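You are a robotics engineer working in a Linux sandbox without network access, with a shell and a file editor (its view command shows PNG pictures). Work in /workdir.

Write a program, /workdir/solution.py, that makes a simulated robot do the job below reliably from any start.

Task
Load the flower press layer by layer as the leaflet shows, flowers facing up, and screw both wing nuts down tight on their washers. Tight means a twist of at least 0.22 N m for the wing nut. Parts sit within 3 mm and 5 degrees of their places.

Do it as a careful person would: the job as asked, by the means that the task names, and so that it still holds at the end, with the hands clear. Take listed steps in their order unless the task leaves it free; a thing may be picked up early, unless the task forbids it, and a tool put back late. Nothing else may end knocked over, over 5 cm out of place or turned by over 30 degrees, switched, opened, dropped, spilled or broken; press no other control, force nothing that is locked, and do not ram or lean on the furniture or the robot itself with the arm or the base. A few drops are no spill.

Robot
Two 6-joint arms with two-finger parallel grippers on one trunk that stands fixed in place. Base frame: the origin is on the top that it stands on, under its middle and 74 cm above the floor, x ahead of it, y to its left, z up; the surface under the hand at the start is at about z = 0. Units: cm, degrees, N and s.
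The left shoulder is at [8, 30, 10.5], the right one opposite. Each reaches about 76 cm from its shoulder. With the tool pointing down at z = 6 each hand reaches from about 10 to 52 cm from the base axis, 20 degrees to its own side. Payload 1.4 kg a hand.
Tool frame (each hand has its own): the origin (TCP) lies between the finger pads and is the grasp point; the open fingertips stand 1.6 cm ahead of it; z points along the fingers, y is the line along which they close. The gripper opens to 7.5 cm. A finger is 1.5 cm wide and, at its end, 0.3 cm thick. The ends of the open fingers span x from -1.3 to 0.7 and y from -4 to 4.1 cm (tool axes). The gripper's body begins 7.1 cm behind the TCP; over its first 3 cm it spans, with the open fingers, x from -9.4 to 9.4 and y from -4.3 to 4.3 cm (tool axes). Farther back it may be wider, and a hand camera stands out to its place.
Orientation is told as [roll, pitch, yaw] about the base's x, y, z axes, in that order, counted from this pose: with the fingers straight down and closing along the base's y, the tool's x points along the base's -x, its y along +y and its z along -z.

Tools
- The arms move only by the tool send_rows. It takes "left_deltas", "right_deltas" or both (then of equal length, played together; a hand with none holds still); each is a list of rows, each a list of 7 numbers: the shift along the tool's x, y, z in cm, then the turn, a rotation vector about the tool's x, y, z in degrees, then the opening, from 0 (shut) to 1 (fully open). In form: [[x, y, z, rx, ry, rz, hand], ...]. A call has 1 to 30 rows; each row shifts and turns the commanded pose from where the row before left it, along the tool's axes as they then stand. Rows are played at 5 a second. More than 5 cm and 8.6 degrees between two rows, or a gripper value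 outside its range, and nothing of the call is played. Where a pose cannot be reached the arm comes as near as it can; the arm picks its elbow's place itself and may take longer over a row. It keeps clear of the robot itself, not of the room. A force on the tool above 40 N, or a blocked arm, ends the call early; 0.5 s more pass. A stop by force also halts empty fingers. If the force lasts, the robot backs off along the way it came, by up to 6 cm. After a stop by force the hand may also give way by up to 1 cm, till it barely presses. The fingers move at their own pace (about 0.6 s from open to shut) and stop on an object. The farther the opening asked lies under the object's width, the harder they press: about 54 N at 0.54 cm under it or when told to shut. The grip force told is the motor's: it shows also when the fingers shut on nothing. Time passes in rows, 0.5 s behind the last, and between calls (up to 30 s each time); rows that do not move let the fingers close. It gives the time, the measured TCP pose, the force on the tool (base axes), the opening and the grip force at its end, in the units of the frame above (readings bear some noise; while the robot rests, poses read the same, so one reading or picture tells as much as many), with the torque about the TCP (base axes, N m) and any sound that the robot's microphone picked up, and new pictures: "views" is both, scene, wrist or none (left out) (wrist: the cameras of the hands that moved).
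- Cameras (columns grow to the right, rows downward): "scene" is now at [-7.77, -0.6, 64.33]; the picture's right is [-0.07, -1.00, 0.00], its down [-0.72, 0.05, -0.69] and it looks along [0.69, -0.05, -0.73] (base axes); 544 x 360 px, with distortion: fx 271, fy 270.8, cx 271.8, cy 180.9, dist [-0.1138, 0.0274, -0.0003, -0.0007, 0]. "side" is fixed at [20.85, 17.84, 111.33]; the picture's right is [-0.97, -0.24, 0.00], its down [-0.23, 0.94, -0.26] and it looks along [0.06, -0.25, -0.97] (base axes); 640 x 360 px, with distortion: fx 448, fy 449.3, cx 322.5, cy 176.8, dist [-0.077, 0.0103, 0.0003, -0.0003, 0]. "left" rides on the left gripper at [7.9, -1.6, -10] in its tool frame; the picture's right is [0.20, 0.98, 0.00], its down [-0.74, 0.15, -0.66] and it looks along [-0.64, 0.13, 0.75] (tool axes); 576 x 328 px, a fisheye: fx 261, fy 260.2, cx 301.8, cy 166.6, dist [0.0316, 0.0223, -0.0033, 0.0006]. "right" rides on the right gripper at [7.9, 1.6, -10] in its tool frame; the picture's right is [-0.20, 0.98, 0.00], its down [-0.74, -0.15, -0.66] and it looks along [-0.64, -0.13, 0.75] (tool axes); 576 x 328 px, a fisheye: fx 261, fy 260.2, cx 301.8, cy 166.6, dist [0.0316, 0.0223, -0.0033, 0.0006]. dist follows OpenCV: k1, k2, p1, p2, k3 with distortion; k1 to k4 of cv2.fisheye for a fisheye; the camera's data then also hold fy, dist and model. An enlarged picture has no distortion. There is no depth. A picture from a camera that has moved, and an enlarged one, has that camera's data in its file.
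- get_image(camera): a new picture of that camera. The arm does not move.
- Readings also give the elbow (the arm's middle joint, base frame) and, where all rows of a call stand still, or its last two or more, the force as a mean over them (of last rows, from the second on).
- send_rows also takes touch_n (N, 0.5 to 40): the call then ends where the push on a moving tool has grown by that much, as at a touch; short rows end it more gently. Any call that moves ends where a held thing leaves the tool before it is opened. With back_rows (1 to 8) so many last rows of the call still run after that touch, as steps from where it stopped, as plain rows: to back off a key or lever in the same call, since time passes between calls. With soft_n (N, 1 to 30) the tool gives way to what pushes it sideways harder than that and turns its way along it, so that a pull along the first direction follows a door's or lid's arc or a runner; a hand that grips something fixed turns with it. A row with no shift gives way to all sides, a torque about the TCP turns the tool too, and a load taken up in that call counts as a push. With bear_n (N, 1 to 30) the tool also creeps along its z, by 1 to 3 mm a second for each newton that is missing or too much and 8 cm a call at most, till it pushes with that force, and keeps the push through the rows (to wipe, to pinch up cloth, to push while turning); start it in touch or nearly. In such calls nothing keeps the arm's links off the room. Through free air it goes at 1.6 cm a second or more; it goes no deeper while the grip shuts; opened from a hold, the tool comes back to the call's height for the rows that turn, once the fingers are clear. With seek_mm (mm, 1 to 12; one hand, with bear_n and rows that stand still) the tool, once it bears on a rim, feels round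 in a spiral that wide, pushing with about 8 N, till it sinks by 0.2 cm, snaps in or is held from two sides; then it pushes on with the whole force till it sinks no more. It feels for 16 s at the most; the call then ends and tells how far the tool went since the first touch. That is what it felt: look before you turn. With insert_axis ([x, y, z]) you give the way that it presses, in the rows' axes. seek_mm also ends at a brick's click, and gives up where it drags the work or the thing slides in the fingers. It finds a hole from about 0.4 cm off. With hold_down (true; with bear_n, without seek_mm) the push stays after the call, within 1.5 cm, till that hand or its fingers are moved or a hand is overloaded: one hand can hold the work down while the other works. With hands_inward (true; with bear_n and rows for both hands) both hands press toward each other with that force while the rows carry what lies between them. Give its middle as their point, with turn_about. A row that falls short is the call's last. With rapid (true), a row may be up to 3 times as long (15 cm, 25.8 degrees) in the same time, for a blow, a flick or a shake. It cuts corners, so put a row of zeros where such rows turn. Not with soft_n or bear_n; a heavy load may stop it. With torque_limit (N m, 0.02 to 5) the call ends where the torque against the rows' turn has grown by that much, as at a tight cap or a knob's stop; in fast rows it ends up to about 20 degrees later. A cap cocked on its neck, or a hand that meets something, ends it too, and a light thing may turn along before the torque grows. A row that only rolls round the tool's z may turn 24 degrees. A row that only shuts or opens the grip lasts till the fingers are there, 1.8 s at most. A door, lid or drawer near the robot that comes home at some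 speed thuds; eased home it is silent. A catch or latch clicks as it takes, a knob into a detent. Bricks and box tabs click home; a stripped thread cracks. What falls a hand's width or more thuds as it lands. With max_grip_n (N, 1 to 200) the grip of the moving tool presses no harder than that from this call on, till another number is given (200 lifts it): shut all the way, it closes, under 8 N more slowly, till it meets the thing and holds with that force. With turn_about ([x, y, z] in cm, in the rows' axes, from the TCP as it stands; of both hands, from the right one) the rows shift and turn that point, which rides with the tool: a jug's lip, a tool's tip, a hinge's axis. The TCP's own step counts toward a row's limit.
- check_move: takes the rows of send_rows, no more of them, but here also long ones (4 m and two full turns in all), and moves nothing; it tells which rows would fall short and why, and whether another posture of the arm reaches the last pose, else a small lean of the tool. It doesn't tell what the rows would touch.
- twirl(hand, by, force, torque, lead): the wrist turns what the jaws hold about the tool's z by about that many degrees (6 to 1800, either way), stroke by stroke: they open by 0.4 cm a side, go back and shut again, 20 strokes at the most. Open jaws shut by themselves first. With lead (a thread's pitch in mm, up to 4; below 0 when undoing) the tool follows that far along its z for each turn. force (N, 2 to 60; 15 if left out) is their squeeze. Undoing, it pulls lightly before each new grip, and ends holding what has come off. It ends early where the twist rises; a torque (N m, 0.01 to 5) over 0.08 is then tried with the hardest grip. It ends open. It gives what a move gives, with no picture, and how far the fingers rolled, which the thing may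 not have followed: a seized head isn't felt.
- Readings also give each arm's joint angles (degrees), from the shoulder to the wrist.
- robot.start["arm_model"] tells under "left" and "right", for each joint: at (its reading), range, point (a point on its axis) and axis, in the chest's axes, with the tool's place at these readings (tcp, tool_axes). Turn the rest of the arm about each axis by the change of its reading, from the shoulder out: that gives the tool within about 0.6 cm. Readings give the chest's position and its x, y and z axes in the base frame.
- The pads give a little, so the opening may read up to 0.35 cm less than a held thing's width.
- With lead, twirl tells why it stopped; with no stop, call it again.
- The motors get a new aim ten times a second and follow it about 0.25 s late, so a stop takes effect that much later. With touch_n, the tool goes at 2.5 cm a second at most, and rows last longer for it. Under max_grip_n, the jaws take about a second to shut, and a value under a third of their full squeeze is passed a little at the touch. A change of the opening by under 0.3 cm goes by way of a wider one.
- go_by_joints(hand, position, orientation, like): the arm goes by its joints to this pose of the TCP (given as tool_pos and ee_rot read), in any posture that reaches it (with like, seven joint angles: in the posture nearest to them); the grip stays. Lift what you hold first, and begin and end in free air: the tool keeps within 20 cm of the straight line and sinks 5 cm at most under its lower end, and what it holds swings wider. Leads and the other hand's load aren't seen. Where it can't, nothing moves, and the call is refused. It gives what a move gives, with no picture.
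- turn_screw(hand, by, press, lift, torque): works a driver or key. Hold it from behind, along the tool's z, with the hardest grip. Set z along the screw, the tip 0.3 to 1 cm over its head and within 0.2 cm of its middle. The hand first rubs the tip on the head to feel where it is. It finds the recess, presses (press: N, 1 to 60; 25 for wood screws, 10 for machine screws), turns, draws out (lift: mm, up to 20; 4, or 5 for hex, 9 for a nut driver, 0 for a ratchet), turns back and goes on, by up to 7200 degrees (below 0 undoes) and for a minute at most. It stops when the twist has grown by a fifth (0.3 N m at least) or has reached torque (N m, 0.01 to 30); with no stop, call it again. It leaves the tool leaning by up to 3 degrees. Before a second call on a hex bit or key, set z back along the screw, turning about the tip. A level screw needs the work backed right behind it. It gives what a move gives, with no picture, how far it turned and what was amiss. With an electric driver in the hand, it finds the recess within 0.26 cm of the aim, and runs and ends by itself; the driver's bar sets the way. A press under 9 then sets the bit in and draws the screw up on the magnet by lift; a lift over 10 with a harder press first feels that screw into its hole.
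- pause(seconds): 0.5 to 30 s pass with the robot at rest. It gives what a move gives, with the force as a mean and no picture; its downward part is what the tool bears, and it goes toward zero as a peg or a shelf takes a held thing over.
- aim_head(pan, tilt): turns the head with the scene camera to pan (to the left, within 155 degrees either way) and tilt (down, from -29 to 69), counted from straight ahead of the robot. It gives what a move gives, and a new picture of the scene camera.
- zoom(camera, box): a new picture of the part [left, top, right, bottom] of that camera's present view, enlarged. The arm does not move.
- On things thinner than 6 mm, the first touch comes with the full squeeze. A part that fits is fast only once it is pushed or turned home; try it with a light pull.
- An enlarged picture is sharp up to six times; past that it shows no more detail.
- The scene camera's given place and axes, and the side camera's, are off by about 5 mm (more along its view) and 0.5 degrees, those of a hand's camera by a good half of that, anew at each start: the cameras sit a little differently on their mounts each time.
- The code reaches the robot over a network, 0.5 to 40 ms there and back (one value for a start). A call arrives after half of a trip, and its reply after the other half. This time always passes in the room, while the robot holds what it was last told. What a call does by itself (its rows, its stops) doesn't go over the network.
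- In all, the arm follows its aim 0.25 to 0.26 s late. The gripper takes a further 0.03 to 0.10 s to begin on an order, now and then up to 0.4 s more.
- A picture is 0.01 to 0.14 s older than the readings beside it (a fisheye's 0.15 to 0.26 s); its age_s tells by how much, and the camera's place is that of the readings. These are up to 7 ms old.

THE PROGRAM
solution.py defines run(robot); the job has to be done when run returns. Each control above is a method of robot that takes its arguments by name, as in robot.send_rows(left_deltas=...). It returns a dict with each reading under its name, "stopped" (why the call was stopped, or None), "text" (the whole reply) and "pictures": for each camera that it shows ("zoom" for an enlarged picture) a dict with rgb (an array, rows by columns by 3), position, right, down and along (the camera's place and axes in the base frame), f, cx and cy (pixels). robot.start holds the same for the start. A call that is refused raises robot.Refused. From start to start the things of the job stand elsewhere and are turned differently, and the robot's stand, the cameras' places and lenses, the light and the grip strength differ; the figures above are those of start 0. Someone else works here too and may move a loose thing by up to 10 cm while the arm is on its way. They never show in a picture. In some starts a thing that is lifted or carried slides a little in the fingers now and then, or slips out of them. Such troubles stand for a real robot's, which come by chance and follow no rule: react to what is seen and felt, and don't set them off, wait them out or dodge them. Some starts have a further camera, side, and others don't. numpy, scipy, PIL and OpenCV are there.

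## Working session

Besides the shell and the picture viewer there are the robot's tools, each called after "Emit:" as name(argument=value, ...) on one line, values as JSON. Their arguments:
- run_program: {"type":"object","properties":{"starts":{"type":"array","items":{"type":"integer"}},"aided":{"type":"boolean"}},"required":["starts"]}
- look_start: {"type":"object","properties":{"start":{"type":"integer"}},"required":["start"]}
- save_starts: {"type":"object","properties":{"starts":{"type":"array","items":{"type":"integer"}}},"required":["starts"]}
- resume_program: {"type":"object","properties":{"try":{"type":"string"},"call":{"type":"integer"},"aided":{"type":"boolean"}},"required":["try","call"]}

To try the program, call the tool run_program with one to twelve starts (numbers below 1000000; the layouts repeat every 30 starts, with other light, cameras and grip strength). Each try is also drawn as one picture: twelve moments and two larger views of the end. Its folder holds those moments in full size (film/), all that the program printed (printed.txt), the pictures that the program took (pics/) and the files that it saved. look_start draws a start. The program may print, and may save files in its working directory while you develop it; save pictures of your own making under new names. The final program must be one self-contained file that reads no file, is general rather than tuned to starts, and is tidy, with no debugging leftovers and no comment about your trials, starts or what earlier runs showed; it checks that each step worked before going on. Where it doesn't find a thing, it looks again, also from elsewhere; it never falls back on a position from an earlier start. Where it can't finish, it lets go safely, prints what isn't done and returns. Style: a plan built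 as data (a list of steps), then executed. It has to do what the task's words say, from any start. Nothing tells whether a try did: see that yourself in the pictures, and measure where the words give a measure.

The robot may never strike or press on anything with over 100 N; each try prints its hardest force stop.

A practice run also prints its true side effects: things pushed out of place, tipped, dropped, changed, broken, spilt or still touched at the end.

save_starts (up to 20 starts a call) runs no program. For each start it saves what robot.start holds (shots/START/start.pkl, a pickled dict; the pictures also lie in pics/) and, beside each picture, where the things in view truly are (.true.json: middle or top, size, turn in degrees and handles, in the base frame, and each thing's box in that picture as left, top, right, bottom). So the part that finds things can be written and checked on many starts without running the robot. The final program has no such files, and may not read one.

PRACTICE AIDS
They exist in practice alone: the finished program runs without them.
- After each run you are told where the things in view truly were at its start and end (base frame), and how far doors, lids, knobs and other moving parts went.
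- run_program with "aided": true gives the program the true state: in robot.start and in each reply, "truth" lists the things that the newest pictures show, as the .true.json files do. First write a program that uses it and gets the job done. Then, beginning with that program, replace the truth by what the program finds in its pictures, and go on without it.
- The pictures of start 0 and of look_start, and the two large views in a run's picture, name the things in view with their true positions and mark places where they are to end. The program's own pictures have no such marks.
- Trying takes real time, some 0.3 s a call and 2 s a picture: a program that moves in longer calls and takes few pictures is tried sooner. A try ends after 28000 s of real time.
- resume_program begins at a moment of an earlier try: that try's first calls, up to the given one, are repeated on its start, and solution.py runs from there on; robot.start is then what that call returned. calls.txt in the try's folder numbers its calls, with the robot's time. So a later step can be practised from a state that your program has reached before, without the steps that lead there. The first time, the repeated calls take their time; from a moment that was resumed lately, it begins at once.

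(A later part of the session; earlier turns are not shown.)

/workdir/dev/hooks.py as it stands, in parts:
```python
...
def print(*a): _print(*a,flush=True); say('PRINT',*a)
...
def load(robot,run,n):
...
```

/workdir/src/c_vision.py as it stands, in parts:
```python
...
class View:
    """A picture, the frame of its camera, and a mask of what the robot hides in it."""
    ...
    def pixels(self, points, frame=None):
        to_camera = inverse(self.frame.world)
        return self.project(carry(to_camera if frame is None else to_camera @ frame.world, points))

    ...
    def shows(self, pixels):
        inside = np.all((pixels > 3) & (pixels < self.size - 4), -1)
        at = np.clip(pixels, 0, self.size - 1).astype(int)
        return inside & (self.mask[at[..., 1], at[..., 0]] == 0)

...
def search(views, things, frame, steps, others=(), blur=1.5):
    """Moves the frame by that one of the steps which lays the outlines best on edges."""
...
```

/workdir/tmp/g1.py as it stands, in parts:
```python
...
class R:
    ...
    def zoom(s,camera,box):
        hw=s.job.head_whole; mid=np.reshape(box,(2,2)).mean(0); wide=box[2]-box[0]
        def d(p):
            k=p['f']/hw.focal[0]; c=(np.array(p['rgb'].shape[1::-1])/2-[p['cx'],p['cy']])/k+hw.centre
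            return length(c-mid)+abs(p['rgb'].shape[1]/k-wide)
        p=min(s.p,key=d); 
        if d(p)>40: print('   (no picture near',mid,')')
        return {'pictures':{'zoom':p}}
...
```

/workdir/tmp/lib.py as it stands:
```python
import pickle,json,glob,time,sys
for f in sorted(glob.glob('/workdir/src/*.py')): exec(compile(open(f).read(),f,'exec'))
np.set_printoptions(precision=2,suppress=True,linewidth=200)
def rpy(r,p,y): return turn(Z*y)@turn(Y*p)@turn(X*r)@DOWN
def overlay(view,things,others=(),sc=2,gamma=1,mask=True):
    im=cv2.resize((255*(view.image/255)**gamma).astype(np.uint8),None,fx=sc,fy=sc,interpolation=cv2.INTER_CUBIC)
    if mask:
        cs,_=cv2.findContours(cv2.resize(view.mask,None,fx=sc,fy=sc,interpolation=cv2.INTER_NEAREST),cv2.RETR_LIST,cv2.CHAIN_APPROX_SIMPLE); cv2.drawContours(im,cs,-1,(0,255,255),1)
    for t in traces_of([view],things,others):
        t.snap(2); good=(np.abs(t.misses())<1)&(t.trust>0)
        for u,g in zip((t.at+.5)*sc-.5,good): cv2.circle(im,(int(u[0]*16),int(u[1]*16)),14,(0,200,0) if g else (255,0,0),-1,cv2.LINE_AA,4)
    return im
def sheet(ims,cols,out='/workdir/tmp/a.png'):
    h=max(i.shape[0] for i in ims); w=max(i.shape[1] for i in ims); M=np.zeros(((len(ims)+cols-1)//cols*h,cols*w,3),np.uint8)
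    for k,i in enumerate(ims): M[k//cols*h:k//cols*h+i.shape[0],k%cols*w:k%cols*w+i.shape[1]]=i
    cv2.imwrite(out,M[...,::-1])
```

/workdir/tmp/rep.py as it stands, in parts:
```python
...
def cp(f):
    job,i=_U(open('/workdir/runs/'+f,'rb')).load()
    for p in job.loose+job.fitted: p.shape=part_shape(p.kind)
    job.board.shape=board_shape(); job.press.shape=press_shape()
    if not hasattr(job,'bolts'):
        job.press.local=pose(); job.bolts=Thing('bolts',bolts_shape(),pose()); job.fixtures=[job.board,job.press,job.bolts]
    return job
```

View /workdir/tmp/a.png

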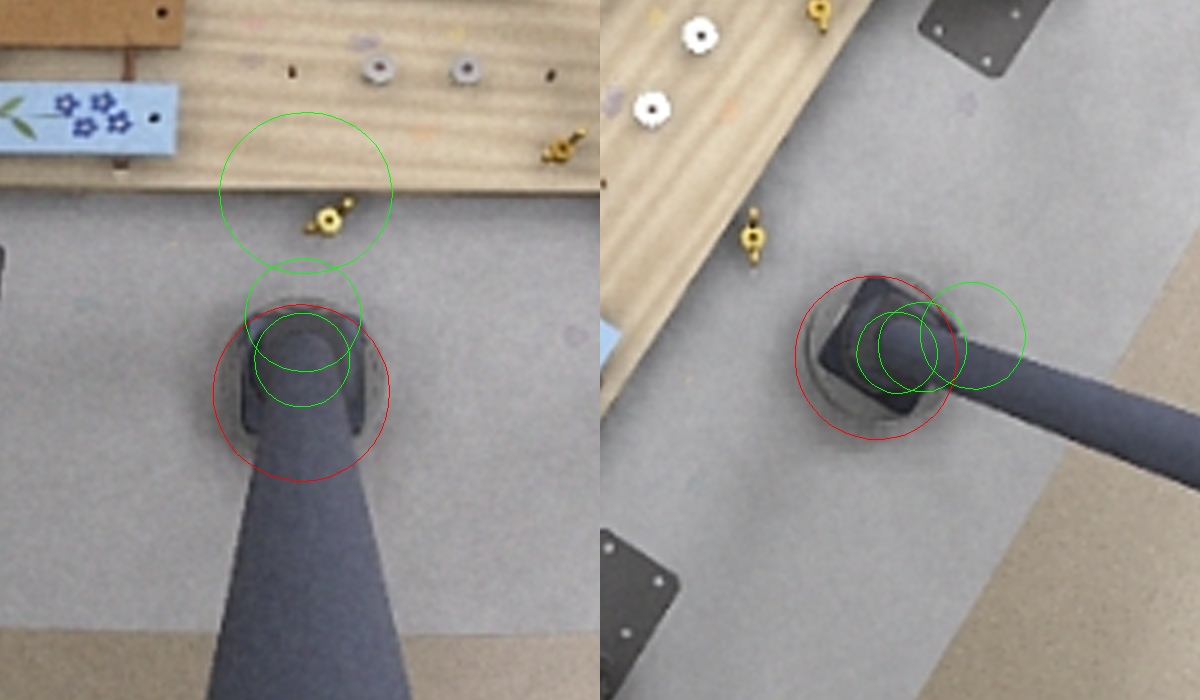

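```bash
cd /workdir && cat > tmp/c7.py <<'E'
exec(open('/workdir/tmp/rep.py').read())
def pic(f):
    d=json.load(open(f+'.json')); d['rgb']=cv2.imread(f+'.png')[...,::-1].copy(); return d
for run in ('037_start47','037_start75','037_start30','037_start55'):
    job=cp(run+'/'+min((f.split('/')[-1] for f in glob.glob(f'/workdir/runs/{run}/cp*.pkl')),key=lambda s:int(s[2:-4])))
    fs=sorted(glob.glob(f'/workdir/runs/{run}/pics/*zoom.json'),key=lambda f:int(f.split('/')[-1].split('_')[0]))[:2]
    V=[View(pic(f[:-5]),job.head) for f in fs]
    print(run,[v.focal[0] for v in V],[v.size for v in V],job.base.place)
    for y in (-30,-20,-10,0,10,20,30):
        xs=np.arange(-45,0,.5); P=np.c_[xs,0*xs+y,0*xs]; s=np.any([v.shows(v.pixels(P)) for v in V],0); print(y,xs[s].min(),end='; ')
    print()
E
python3 tmp/c7.py; python3 - <<'E'
import re,glob,numpy as np
# injected moves seen: nut looks that failed with a large error
for f in sorted(glob.glob('/workdir/runs/03[357]_start*/log.txt')):
    for l in open(f):
        m=re.search(r'look . (\w+).* part \[(.*?)\].* err \[(.*?)\]',l)
        if m:
            e=np.array(m[3].split(),float); p=np.array(m[2].split(),float)
            if 2<np.hypot(*e[:2])<11: print(f.split('/')[-2],m[1],p.round(1),'->',(p-e).round(1)); break
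E
```

```text
037_start47 [np.float64(581.7), np.float64(578.1)] [array([544, 358]), array([544, 358])] [-38.18   2.02  -0.  ]
-30 -32.0; -20 -31.5; -10 -31.5; 0 -31.0; 10 -31.0; 20 -30.5; 30 -30.0; 
037_start75 [np.float64(541.4), np.float64(525.4)] [array([544, 358]), array([544, 358])] [-36.8   -6.72   0.  ]
-30 -31.5; -20 -32.5; -10 -33.5; 0 -34.5; 10 -32.5; 20 -33.5; 30 -34.5; 
037_start30 [np.float64(440.8), np.float64(505.0)] [array([544, 358]), array([544, 358])] [-36.34  12.96   0.  ]
-30 -41.0; -20 -38.0; -10 -43.0; 0 -43.0; 10 -40.0; 20 -37.5; 30 -34.5; 
037_start55 [np.float64(436.5), np.float64(481.8)] [array([544, 358]), array([544, 358])] [-32.35   8.26   0.  ]
-30 -39.0; -20 -37.0; -10 -43.0; 0 -40.5; 10 -38.0; 20 -36.0; 30 -33.5; 
035_start34 nut [ -8.8 -12.6   1.8] -> [  0.2 -14.    1.8]
035_start35 nut [-16.6  -5.1   1.8] -> [-16.4 -12.9   1.8]
035_start48 nut [-19.    5.1   1.8] -> [-15.6  11.7   1.8]
037_start33 nut [-23.4  -8.4   0. ] -> [-29.  -11.1   0. ]
037_start53 nut [-16.4  -9.5   1.8] -> [-11.4  -8.1   1.8]
037_start55 nut [-21.5   6.4   0. ] -> [-26.   12.3   0. ]
```

```bash
cd /workdir && ls && wc -l src/*.py && cat build.sh && cat src/a_base.py
```

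```text
build.sh
dev
pics
runs
sh2.sh
shots
show.sh
solution.py
src
src_bak1
src_bak2
src_bak3
src_bak4
src_bak5
src_bak6
start0
tmp
  118 src/a_base.py
  189 src/b_shapes.py
  217 src/c_vision.py
  314 src/d_kin.py
  242 src/e_find.py
  287 src/f_place.py
  255 src/g_job.py
  367 src/h_job.py
 1989 total
#!/bin/bash
# build.sh full [run call]
cd /workdir && cat src/*.py dev/hooks.py dev/$1.py > solution.py
if [ -n "$2" ]; then echo "RESUME=('$2',$3)" >> solution.py; else echo "RESUME=None" >> solution.py; fi
python3 -c "import ast;ast.parse(open('solution.py').read())"
"""Loads the flower press as its leaflet shows and screws both wing nuts tight.

Lengths are in cm and angles in degrees. The working frame is the drawing board's: its origin is
on the table under the press, its y axis runs along the press. Poses are 4 x 4 matrices.
"""
import collections
import functools
import heapq
import itertools

import cv2
import numpy as np
from scipy import ndimage, optimize, spatial

X, Y, Z = np.eye(3)
DOWN = np.diag([-1.0, 1.0, -1.0])


class Trouble(Exception):
    """A step did not work out."""


class Cramped(Trouble):
    """There is no way to take a part where it lies."""


# ---------------------------------------------------------------- poses

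def turn(vector):
    return cv2.Rodrigues(np.radians(np.asarray(vector, float)))[0]


def turn_of(matrix):
    sine = (matrix - matrix.T)[[2, 0, 1], [1, 2, 0]] / 2
    cosine = (np.trace(matrix) - 1) / 2
    if cosine < -0.9:
        return np.degrees(cv2.Rodrigues(np.ascontiguousarray(matrix))[0].ravel())
    size = np.linalg.norm(sine) + 1e-15
    return np.degrees(sine / size * np.arctan2(size, cosine))


def squared(matrix):
    u, _, v = np.linalg.svd(np.asarray(matrix, float))
    return u @ v


def pose(place=(0, 0, 0), axes=np.eye(3)):
    result = np.eye(4)
    result[:3, :3], result[:3, 3] = axes, place
    return result


def inverse(p):
    return pose(-p[:3, :3].T @ p[:3, 3], p[:3, :3].T)


def carry(p, points):
    return np.asarray(points, float) @ p[:3, :3].T + p[:3, 3]


def nudged(p, step):
    """The pose shifted by step[:3] and turned about its own origin by step[3:]."""
    return pose(p[:3, 3] + step[:3], turn(step[3:6]) @ p[:3, :3])


def shifted(p, shift):
    return pose(p[:3, 3] + shift, p[:3, :3])


def step_to(target, start):
    return np.r_[target[:3, 3] - start[:3, 3], turn_of(target[:3, :3] @ start[:3, :3].T)]


def heading(vector):
    return np.degrees(np.arctan2(vector[1], vector[0]))


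def slope(p):
    """The angle between the pose's z axis and the vertical."""
    return np.degrees(np.arccos(np.clip(p[2, 2], -1, 1)))


def wrapped(angle, period=360):
    return (angle + period / 2) % period - period / 2


def length(vector):
    return np.linalg.norm(vector, axis=-1)


def unit(vector):
    return vector / (length(vector)[..., None] + 1e-12)


def grid(*spans):
    """All combinations of values, each span given as (reach, step) or as 0."""
    values = [np.arange(-round(s[0] / s[1]), round(s[0] / s[1]) + 1) * s[1] if s else [0.0] for s in spans]
    return np.array(list(itertools.product(*values)))


class Frame:
    """A pose relative to a parent frame, or to the board."""

    def __init__(self, local, parent=None):
        self.local, self.parent = local, parent

    @property
    def world(self):
        return self.local if self.parent is None else self.parent.world @ self.local

    @property
    def place(self):
        return self.world[:3, 3]

    def attach(self, parent):
        self.local = self.world if parent is None else inverse(parent.world) @ self.world
        self.parent = parent
```

```bash
cd /workdir && cat src/f_place.py
```

```text
# ---------------------------------------------------------------- the workplace as it is seen

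TRAVEL_Z = 13.0
PRESS_PLAY = np.array([0.13, 0.13, 0, 0, 0, 0.5])
SEARCH_AREA = (np.array([-8, 0, 3.0]), (24, 48))


def hand_pose(place, yaw, lean=0.0):
    """Fingers down; a lean above zero tips the hand toward its camera's side."""
    return pose(place, turn(Z * yaw) @ turn(Y * -lean) @ DOWN)


def at_height(p, z):
    return shifted(p, Z * (z - p[2, 3]))


def overall(agreements):
    shares, amounts = np.array(list(agreements.values())).T
    return shares @ amounts / (amounts.sum() + 1e-9), amounts.sum()


class Workplace:
    """Keeps track of the board, the press, the parts and the hands."""

    def __init__(self, robot):
        self.robot = robot
        self.base = Frame(pose([-35, 0, 0]))
        self.head = Frame(pose(), self.base)
        self.board, self.press = Thing("board", board_shape(), pose()), Thing("press", press_shape(), pose())
        self.bolts = Thing("bolts", bolts_shape(), pose())
        self.fixtures = [self.board, self.press, self.bolts]
        self.backdrop = Thing("backdrop", Shape([np.vstack([box((15, -60, 0), (40, 60, 6.5)), box((30, -60, 0), (40, 60, 28))])], (), 2), pose())
        self.arms = [Arm(robot, side, self.base) for side in ("left", "right")]
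        self.loose, self.fitted, self.board_colours = [], [], {}
        self.take_head_picture(robot.start["pictures"]["scene"])

    @property
    def things(self):
        return self.fixtures + self.loose + self.fitted

    @property
    def stack(self):
        return [part for part in self.fitted if part.shape.radius > 5]

    def things_but(self, part):
        return [thing for thing in self.things if thing is not part]

    def held_by(self, arm):
        return next((part for part in self.loose if part.parent is arm.tool), None)

    def clearance(self, thing, ignored=()):
        """How far a thing keeps from the table and from all other things."""
        gaps = [gap_between(thing, other) for other in self.things + [self.backdrop] if other not in ignored]
        return min(gaps + [carry(thing.world, thing.shape.corners)[:, 2].min()])

    def hand_clearance(self, tool, gap, part=None):
        return self.clearance(Thing("hand", hand_shape(round(gap, 1)), tool), [part])

    def body_clearance(self, tool):
        return self.clearance(Thing("hand", hand_shape(), tool), self.loose)

    def press_clearance(self, tool, gap):
        """How far the hand keeps from the press, also if the fingers should shut."""
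        hands = [Thing("hand", hand_shape(round(width, 1)), tool) for width in (gap, gap / 2, 0)]
        return min(gap_between(hand, thing) for hand in hands for thing in [self.press, self.bolts] + self.fitted)

    # ---- pictures

    def balanced(self, view):
        """Gives the view the colour that the bare board has in its camera."""
        points = grid((16, 1), (37, 1), 0) + [-3, 0, BOARD_TOP + 0.05]
        points = points[view.shows(view.pixels(points))]
        for thing in self.things:
            into = inverse(thing.world)
            points = points[~thing.shape.hides(carry(into, points), carry(into, view.frame.place))]
        if len(points) > 100:
            self.board_colours[view.frame] = np.median(view.sample(view.pixels(points)), 0)
        view.board_colour = self.board_colours.get(view.frame, view.board_colour)
        return view

    def take_head_picture(self, picture):
        self.head.local = camera_pose(picture)
        self.head_whole = self.masked(picture)

    def masked(self, picture):
        view = View(picture, self.head)
        for arm in self.arms:
            for hull in arm.hulls():
                view.hide(hull, margin=max(1, int(view.focal[0] / 400)))
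        return view

    def head_view(self, points):
        """An enlarged picture of the head's camera that holds the points."""
        size, at = self.head_whole.size, self.head_whole.pixels(points)
        half = size / 2 * np.clip((np.ptp(at, axis=0) / size).max() * 1.08, 1 / 6, 1)
        edges = np.clip((at.min(0) + at.max(0)) / 2, half, size - half) + [-half, half]
        picture = self.robot.zoom(camera="scene", box=edges.round().astype(int).ravel().tolist())["pictures"]["zoom"]
        return self.balanced(self.masked(picture))

    # ---- the board and the cameras

    def spot_board(self):
        """Finds the board in the head's whole picture. Returns how well it and the press show there."""
        view, trial = self.head_whole, Frame(pose())
        view.frame = Frame(self.head.local)
        top = TopView([view], [35, 0, BOARD_TOP], (35, 70), 1.5)
        warmth = top.tones[..., 1] - top.tones[..., 2]
        wood = np.clip((warmth - np.percentile(warmth[top.seen_by == 0], 20)) / 0.1 - 1, -1, 1) * (top.seen_by == 0)
        trial.local = at_height(top.match(wood, outside_board, 48, np.arange(-20, 21, 2))[1], 0)
        things = [Thing(t.kind, t.shape, pose(), trial) for t in self.fixtures]
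        search([view], things, trial, grid((3, 0.5), (4, 1), 0, 0, 0, (3, 1)), things, 1.2)
        search([view], things[1:], trial, grid((0.9, 0.3), (7, 0.3), 0, 0, 0, 0), things, 1.0)
        search([view], things, trial, grid((0.9, 0.3), (0.6, 0.3), 0, 0, 0, (4, 0.5)), things, 1.0)
        quality = fit([view], things, {trial: [2, 2, 0, 0, 0, 2]}, things, (3, 2, 2))[things[1]][0]
        view.frame, self.base.local = self.head, inverse(trial.local)
        for arm in self.arms:
            arm.take(arm.reply)
        return quality

    def aim_head(self, point):
        ray = carry(inverse(self.base.local), point) - self.head.local[:3, 3]
        tilt = np.degrees(np.arctan2(-ray[2], length(ray[:2])))
        self.take_head_picture(self.robot.aim_head(pan=float(heading(ray)), tilt=float(min(tilt, 68)))["pictures"]["scene"])

    def overview(self):
        """Two enlarged pictures of the board and the table in front of it."""
        return [self.head_view(box((-29, -3 * s, 0), (14, 43 * s, 3))) for s in (1, -1)]

    def locate_head(self, views):
        """Measures the head's place from the board. Returns how well the press shows."""
        things = self.fixtures
        search(views, things, self.head, grid((1, 0.25), (1, 0.25), (1.5, 0.5), 0, 0, 0), things, 2)
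        return fit(views, things, {self.head: [1, 1, 1, 0.7, 0.7, 0.7]}, things, (5, 4, 3, 2, 2, 2))[self.press][0]

    def landmarks(self, arm):
        """The board, the press, the top of its stack, and the strips that lie about."""
        strips = [part for part in self.loose if part.shape.radius > 5 and part.parent is not arm.tool]
        return self.fixtures + self.stack[-1:] + strips

    def locate_hand(self, arm):
        """Measures where the hand is from a picture of its camera, which it returns."""
        view, marks, others, expected = arm.view(), self.landmarks(arm), self.things, arm.tool.local
        practised = len(arm.calibration.angles) > 0
        quality, amount = 0, 0
        if practised:
            quality, amount = overall(fit([view], marks, {arm.tool: [0.4] * 3 + [1] * 3}, others, (10, 7, 5, 3, 2, 2)))
        if quality < 0.75:
            first, arm.tool.local = arm.tool.local, expected
            view.frame = Frame(arm.camera.world)
            for size in (0.5, 0.3) if practised else (1, 1, 0.5):
                search([view], marks, view.frame, size * grid(0, 0, 0, (7.2, 1.2), (7.2, 1.2), (8.4, 1.2)), others, 3)
                search([view], marks, view.frame, size * grid((2, 0.5), (2, 0.5), (1.5, 0.5), 0, 0, 0), others, 2.5)
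            arm.tool.local, view.frame = view.frame.local @ inverse(arm.camera.local), arm.camera
            second = overall(fit([view], marks, {arm.tool: [1] * 3 + [2] * 3}, others, (12, 9, 7, 5, 3, 2, 2)))
            if second[0] > quality + 0.05:
                quality, amount = second
            else:
                arm.tool.local = first
        if quality > (0.45 if practised else 0.55):
            arm.fix(arm.tool.local, amount > 300 and quality > 0.55)
        else:
            arm.tool.local = expected
        return self.balanced(view)

    # ---- the parts

    def screen(self, view, kind, sought=None):
        """Masks what might be taken for a part of this kind: the known ones, and for nuts all that is yellow."""
        stack = self.stack
        for thing in self.things:
            if thing.kind in (kind, "yellow sheet" if kind == "nut" else kind) and thing not in stack[:-1] + [sought]:
                view.hide(thing.shape.corners, thing)
        if kind == "nut" and stack:
            corners = box((-HALF_WIDTH, -HALF_LENGTH, BASE_TOP), carry(stack[-1].world, stack[-1].shape.corners).max(0))
            for axis in (0, 1):
                face = corners[corners[:, axis] * view.frame.place[axis] > 0]
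                if abs(view.frame.place[axis]) > abs(face[0, axis]):
                    view.hide(face)

    def find_parts(self, views, wanted):
        """Adds the parts that the views show, until there are so many of each kind."""
        for kind in sorted(set(wanted), key=lambda name: (name == "nut", name == "washer", name)):
            count = wanted.count(kind) - sum(part.kind == kind for part in self.loose)
            if count <= 0:
                continue
            masks = [view.mask.copy() for view in views]
            for view in views:
                self.screen(view, kind)
            if kind != "nut":
                self.loose += find_flat_parts(views, kind, count, self.things, SEARCH_AREA)
            for nut in find_nuts(views, count + 4, self.things, SEARCH_AREA) if kind == "nut" else []:
                if count > 0 and self.confirm_nut(nut, views[0].frame):
                    self.loose.append(nut)
                    count -= 1
            for view, mask in zip(views, masks):
                view.mask, view.maps = mask, {}

    def confirm_nut(self, nut, camera):
        """Measures a nut in an enlarged picture. Returns whether it is there."""
        arm = next((arm for arm in self.arms if arm.camera is camera), None)
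        view = self.balanced(arm.close_view(nut.middle, 60)) if arm else self.head_view(nut.middle + box([-3] * 3, [3] * 3))
        self.screen(view, "nut", nut)
        score = match_nut([view], nut, list({*self.things, nut}), True)
        others = self.things_but(nut)
        come_to_rest(nut, view.frame.place, [thing for thing in others if thing.kind != "nut"])
        return score > 0.5 and all(length(t.middle - nut.middle) > 1.5 for t in others if t.kind == "nut")

    def follow_part(self, views, part):
        """Fits a part that should be near its known pose; a held nut stays between the pads. Returns whether it is there."""
        if part.kind == "nut":
            close = [view for view in views if view.model is None]
            start, pinched = part.local, carry(inverse(part.local), Z)
            for any_way, enough in ((False, 0.64), (True, 0.5)):
                part.local = start
                if match_nut(close, part, self.things, any_way) > enough:
                    if part.parent is None or length(carry(part.local, pinched) - Z) < 1:
                        return True
            return False
        spreads = [0.3, 0.3, 0.1, 0.5, 0.5, 2] if part.parent is None else [0.2] * 3 + [2] * 3
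        return pin_down(views, part, self.things, spreads) > 0.45

    def anchor(self, arm, nut, views, earlier):
        """Corrects the hand's place by a lying nut, which the head may have seen earlier, for where little of the board shows."""
        nut.attach(arm.tool)
        if earlier is not None:
            ray, miss = unit(earlier - self.head.place), earlier - nut.middle
            miss -= ray * (ray @ miss)
            if length(miss) < 2.5:
                arm.tool.local = shifted(arm.tool.local, miss)
                fit(views, self.landmarks(arm), {arm.tool: [0.1, 0.1, 0.4, 0.7, 0.7, 0.7]}, self.things, (9, 7, 5, 3, 2, 2))
        gap = afloat(nut, 0, self.things_but(nut))
        arm.fix(shifted(arm.tool.local, -Z * gap * (abs(gap) < 0.8)), False)
        nut.attach(None)

    def refine(self, arm, part, views):
        """Fits the hand and a part to all views at once. Returns a score for how well everything agrees."""
        marks = [mark for mark in self.landmarks(arm) if mark not in (part, self.bolts)]
        free = {arm.tool: [0.1] * 3 + [0.6] * 3, part: [0.2] * 3 + [2] * 3}
        agreements = fit(views, marks + [part], free, self.things, (5, 4, 3, 2, 2))
        return 2 * overall(agreements)[0] + agreements[part][0]

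    def place_bolts(self, seen):
        """Takes the bolts' pose as seen, as far as the press's play in its guides allows."""
        self.bolts.local = nudged(pose(), np.clip(step_to(seen, pose()), -PRESS_PLAY, PRESS_PLAY))

    def sight_bolt(self, arm, part, view):
        """Measures the bolt under a held washer or nut against the hand. Its stub shines brighter than all around it."""
        y = BOLT_Y * np.sign(part.place[1])
        stub = carry(self.bolts.world, post(0, y, 0.3, heights(np.array([[0.6, y, 0]]), self.fitted)[0], BOLT_TOP - 0.2))
        if length((part.place - stub.mean(0))[:2]) < 1 and part.place[2] > BOLT_TOP + 0.15:
            view.hide(part.shape.solids[0], part, 3)
            shift = match_gleam(view, stub, grid((0.4, 0.02), (0.4, 0.02), 0))
            seen = shifted(self.bolts.local, shift)
            self.place_bolts(seen)
            arm.fix(shifted(arm.tool.local, self.bolts.place - seen[:3, 3]), False)

    def look_at(self, arm, part, with_head=False, earlier=None):
        """Measures the hand and a part, and with the head also the bolts. Returns whether the part is where it was.

        A held strip screens the board from the hand's camera, so the hand is then also placed by the head's view.
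        """
        views, small = [self.locate_hand(arm)], part.shape.radius < 5
        if small:
            views.append(self.balanced(arm.close_view(part.middle, 60)))
        if with_head:
            views.append(self.head_view(part.middle + box(*np.outer([-1, 1], [3, 3, 3] if small else [4, 10, 3]))))
        screened = with_head and not small and part.parent is arm.tool
        start, outcomes = (arm.tool.local, part.local), []
        for by_head in (False, True) if screened else (False,):
            arm.tool.local, part.local = start
            if self.follow_part(views[:1] if by_head else views, part):
                if by_head:
                    search(views[1:], [part], arm.tool, grid((0.6, 0.05), (0.3, 0.1), 0, 0, 0, 0), self.things, 1)
                if part.kind == "nut" and not with_head:
                    self.anchor(arm, part, views, earlier)
                score = self.refine(arm, part, views) if with_head else 0
                outcomes.append((score, arm.tool.local, part.local))
        _, arm.tool.local, part.local = max(outcomes, key=lambda outcome: outcome[0], default=(0, *start))
        if outcomes and with_head:
            arm.fix(arm.tool.local, False)
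            if part.parent is None:
                fit(views[-2:], [self.bolts], {self.bolts: [0.05, 0.05, 0, 0, 0, 0.25]}, self.things, (8, 6, 4, 3, 2))
                self.place_bolts(self.bolts.local)
            elif small:
                self.sight_bolt(arm, part, views[1])
        return bool(outcomes)
```

```bash
cd /workdir && cat src/g_job.py
```

```text
# ---------------------------------------------------------------- handling things

Step = collections.namedtuple("Step", "action kind seat")
Hold = collections.namedtuple("Hold", "cost tool width")
Grasp = collections.namedtuple("Grasp", "arm tool width gap")
SMALL = ("washer", "nut")


def make_plan():
    """The leaflet's steps; a seat is the middle of the part's underside on the press."""
    plan, z = [], BASE_TOP
    for kind in ("card", "yellow sheet", "blotter", "card", "blue sheet", "blotter", "plate"):
        plan.append(Step("lay", kind, (0, 0, z)))
        z += THICKNESS[kind] - 0.01
    plan += [Step("lay", "washer", (0, y, z)) for y in (BOLT_Y, -BOLT_Y)]
    z += THICKNESS["washer"]
    plan += [Step(action, "nut", (0, y, z)) for action in ("screw_on", "tighten") for y in (BOLT_Y, -BOLT_Y)]
    return plan


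def holes_of(part):
    return carry(part.world, [[0, 0, 0]] if part.kind in SMALL else [[0, -BOLT_Y, 0], [0, BOLT_Y, 0]])


def apart(one, other):
    """How unlike two poses are, ten degrees counting as a centimetre."""
    return length(step_to(one, other) * [1, 1, 1, 0.1, 0.1, 0.1])


class Handling(Workplace):
    """Moves the hands about, finds parts, picks them up and puts them down."""

    def __init__(self, robot, wanted):
        super().__init__(robot)
        self.wanted, self.grasp, self.failed = wanted, None, []

    # ---- getting about

    def route(self, arm, target):
        here = arm.tool.local
        step = step_to(target, here)
        if length(step[:2]) < 2.5 and length(step[3:]) < 12:
            return [target]
        return [at_height(p, max(TRAVEL_Z, p[2, 3])) for p in (here, target)] + [target]

    def make_way(self, arm, target):
        """Parks the other arm, unless the target lies far out at this arm's own side."""
        for other in self.arms:
            if other is not arm and length(other.tool.place - self.parking(other)[:3, 3]) > 3 and target[1, 3] * arm.sign < 34:
                self.park(other)

    def travel(self, arm, target):
        if not arm.in_step:
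            if arm.tool.place[2] < TRAVEL_Z - 1:
                arm.move(at_height(arm.tool.local, TRAVEL_Z))
            arm.regain_step()
        self.make_way(arm, target)
        arm.move(*self.route(arm, target), pace=2.5)
        self.check_hold(arm)
        if not arm.in_step:
            raise Trouble(f"the {arm.side} arm did not get through")

    def may_travel(self, arm, target, margin):
        self.make_way(arm, target)
        return arm.may_go(self.route(arm, target), margin)

    def parking(self, arm):
        """A pose out at the arm's own side, clear of the head's view of the board."""
        x, y, _ = carry(self.base.local, [35, 30 * arm.sign, 0])
        return hand_pose([min(x, -2), arm.sign * max(arm.sign * y, 36), TRAVEL_Z], 0)

    def park(self, arm):
        if length(arm.tool.place - self.parking(arm)[:3, 3]) > 1.5:
            self.travel(arm, self.parking(arm))

    def check_hold(self, arm):
        part = self.held_by(arm)
        if part and (arm.lost_hold or abs(arm.gap + 0.1 - self.grasp.width) > 0.7):
            raise Trouble(f"the {part.kind} is no longer held as it was")

    def go(self, arm, target, within=0.1):
        if self.body_clearance(target) < -0.2:
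            raise Trouble(f"there is no room for the {arm.side} hand")
        if length(step_to(target, arm.tool.local) * [1, 1, 0.5, 0.1, 0.1, 0.1]) > 1:
            self.travel(arm, shifted(target, 1.5 * Z))
        arm.approach(target, within)
        self.check_hold(arm)
        if not arm.in_step:
            self.travel(arm, shifted(target, 1.5 * Z))
            arm.approach(target, within)

    # ---- looking around

    def prepare(self):
        self.spot_board()
        for arm in self.arms:
            arm.find_mount()
        for aside in (0, 12, -12):
            for arm in self.arms:
                self.park(arm)
            self.aim_head([-6, aside, BOARD_TOP])
            self.spot_board()
            views = self.overview()
            if self.locate_head(views) > 0.6:
                self.find_parts([self.balanced(view) for view in views], self.wanted)
                return
        raise Trouble("the press was not found")

    def calibrate(self, arm):
        """Lets a hand that has not worked yet see where it truly is."""
        for x, y, lean in ((-4, 18, 20), (-7, 14, 10), (-2, 24, 25), (-8, 20, 0)):
            if len(arm.calibration.angles) == 0:
                self.travel(arm, hand_pose([x, y * arm.sign, TRAVEL_Z], -90 * arm.sign, lean))
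                self.locate_hand(arm)
        if len(arm.calibration.angles) == 0:
            raise Trouble(f"the {arm.side} hand's camera does not recognise the board")

    def survey(self, kind):
        """Looks for the loose parts anew with the head and, while none of this kind shows, with the hands."""
        for arm in self.arms:
            self.park(arm)
        self.loose, views = [], self.overview()
        marks = [self.bolts, ([self.press] + self.stack)[-1]]
        if max(fit(views, marks, {self.head: [0] * 6}, self.things, (2,)).values())[0] < 0.25:
            raise Trouble("the press does not stand in its guides")
        self.find_parts(views, self.wanted)
        for (x, y), arm in itertools.product(((-14, 8), (-14, 26), (2, 26), (2, 8), (-22, 14)), self.arms):
            target = hand_pose([x, y * arm.sign, TRAVEL_Z + 2], -70 * arm.sign, -10)
            if not any(part.kind == kind for part in self.loose) and arm.room_at(target) > -10:
                self.calibrate(arm)
                self.travel(arm, target)
                self.find_parts([self.locate_hand(arm)], self.wanted)

    def choose(self, step):
        if sum(part.kind == step.kind for part in self.loose) < self.wanted.count(step.kind):
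            self.survey(step.kind)
        parts = [part for part in self.loose if part.kind == step.kind]
        if not parts:
            raise Trouble(f"no {step.kind} was found")
        rival = np.multiply(step.seat, [1, -1, 1])
        return min(parts, key=lambda part: 1.1 * length(part.place - step.seat) - length(part.place - rival) - 0.1 * part.place[2])

    # ---- picking up and putting down

    def best_grasp(self, part, options, so_far):
        """Of (arm, hold, pose it must also reach), the cheapest that is in reach and leaves the fingers room."""
        queue, barred = [], []
        for arm, (cost, tool, width), there in options:
            change = min(apart(tool, so_far.tool), 4) if so_far and so_far.arm is arm else 4
            wrists = np.array([carry(p, [0, 0, -16]) for p in (tool, there)])
            cramped = max(0, 15 - carry(inverse(self.base.local), wrists[0])[0])
            stretched = max(0, length(wrists - arm.shoulder).max() - 44)
            cost += change + 0.05 * length(tool[:2, 3] - arm.shoulder[:2]) + 0.8 * cramped + (stretched / 3) ** 2
            cost += sum(3 * np.exp(-apart(tool, old.tool) / 3) for old in self.failed if old.arm is arm)
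            heapq.heappush(queue, (cost, len(queue), 0.3, arm, tool, width, there, change))
        while queue:
            cost, index, room, *option = heapq.heappop(queue)
            arm, tool, width, there, change = option
            if any(other is arm and apart(tool, old) < reach for other, old, reach in barred):
                continue
            if min(arm.room_at(tool), arm.room_at(there) + 4.5 * (part.kind in SMALL and there is not tool)) < 0.5:
                barred.append((arm, tool, 0.45))
                continue
            raised = shifted(tool, room * Z)
            gap = next((gap for gap in (width + 1.8, width + 0.9) if self.hand_clearance(raised, gap, part) > room + 0.02), None)
            if gap is None or self.hand_clearance(raised, width, part) < room:
                if room:
                    heapq.heappush(queue, (cost + 4, index, 0, *option))
            elif change < 0.3 or self.may_travel(arm, tool, 0.7 if change < 0.7 else 3.5):
                return Grasp(arm, tool, width, gap)
            else:
                barred.append((arm, tool, 0.9))
        raise Cramped(f"the {part.kind} cannot be taken where it lies")

    def pick(self, part, options, earlier=None):
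        """Looks at a part from close by and takes it. options() gives the holds for it as it then lies."""
        self.grasp, height = self.best_grasp(part, options(), None), 3.5
        for _ in range(8):
            arm = self.grasp.arm
            self.calibrate(arm)
            arm.opening = min(1.0, self.grasp.gap / 7.5)
            self.go(arm, shifted(self.grasp.tool, Z * height), 0.6 if height > 2 else 0.15)
            if not self.look_at(arm, part, False, earlier):
                raise Trouble(f"the {part.kind} is not where it was")
            self.grasp = self.best_grasp(part, options(), self.grasp)
            miss = apart(shifted(self.grasp.tool, Z * height), self.grasp.arm.tool.local)
            if height < 1 and miss < 0.8:
                break
            height = 0.9 if miss < 3 else 3.5
        else:
            raise Trouble(f"the hand does not get into place over the {part.kind}")
        _, tool, _, gap = self.grasp
        arm.opening = min(1.0, gap / 7.5)
        touching = self.hand_clearance(shifted(tool, -0.15 * Z), gap, part) < 0
        arm.touch(shifted(tool, -0.3 * touching * Z), pace=0.5)
        if abs(arm.tool.place[2] - tool[2, 3]) > 0.15:
            arm.touch(shifted(tool, -0.3 * touching * Z))
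        arm.grip(0, 30 if part.kind in SMALL else 25)
        part.attach(arm.tool)
        part.local = shifted(part.local, -Y * carry(part.local, part.shape.middle)[1])
        self.check_hold(arm)
        return arm

    def plan_push(self, part):
        """An arm, and the first and last pose of its shut fingers, to push a part to open, level ground."""
        corners = carry(part.world, part.shape.corners)
        floor, top, options = corners[:, 2].min(), corners[:, 2].max(), []
        for direction in range(0, 360, 30):
            way = turn(Z * direction)[:, 0]
            goal = part.middle + 2.5 * way
            level = np.mean(np.abs(heights(goal + grid((3, 0.5), (3, 0.5), 0), self.things_but(part)) - floor) < 0.4)
            for z, yaw, arm in itertools.product(np.arange(floor + 0.25, top - 0.2, 0.1), (90, -90, 180), self.arms):
                met = corners[corners[:, 2] > z + 0.15]
                first = met[met @ way < (met @ way).min() + 0.3].mean(0)
                ends = [at_height(hand_pose(first + run * way, direction + yaw), z + Fingers.TIP) for run in (-1.6, 2.5)]
                cost = z - 10 * level + 0.1 * abs(goal[0] + 12) + 0.03 * length(goal - arm.shoulder) + length(np.cross(first - goal, way)[2:])
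                options.append((cost, len(options), arm, ends))
        for _, _, arm, (start, end) in sorted(options):
            stations = [shifted(start, share * (end - start)[:3, 3] + 0.15 * Z) for share in (0, 0.33, 0.67, 1)]
            if (all(self.hand_clearance(p, 0, part if index else None) > 0.17 for index, p in enumerate(stations))
                    and all(arm.room_at(p) > 1 and self.may_travel(arm, p, 2) for p in (end, start))):
                return arm, start, end
        raise Trouble(f"the {part.kind} can neither be taken nor pushed free")

    def push_free(self, part):
        arm, start, end = self.plan_push(part)
        self.calibrate(arm)
        arm.opening = 0.5
        self.go(arm, shifted(start, 2.5 * Z), 0.3)
        self.look_at(arm, part)
        arm.grip(0, 5)
        for target in (start, end, shifted(end, 2.5 * Z)):
            arm.touch(target, pace=0.5)
        arm.grip(4)

    def look_in_hand(self, arm, part):
        self.check_hold(arm)
        if not self.look_at(arm, part, True):
            raise Trouble(f"the {part.kind} cannot be made out in the hand")

    def let_go(self, arm, part):
        part.attach(None)
        arm.grip(max(arm.gap, self.grasp.width) + 1.5)

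    def give_back(self, arm):
        """Puts what the hand holds down where it was taken, and lifts the empty hand clear."""
        part = self.held_by(arm)
        if part:
            self.loose.remove(part)
            if arm.gap > 0.15 and not arm.lost_hold:
                self.travel(arm, shifted(self.grasp.tool, 2 * Z))
                arm.touch(shifted(self.grasp.tool, 0.2 * Z), pace=0.5)
            self.let_go(arm, part)
        self.travel(arm, at_height(arm.tool.local, max(TRAVEL_Z, arm.tool.place[2])))
```

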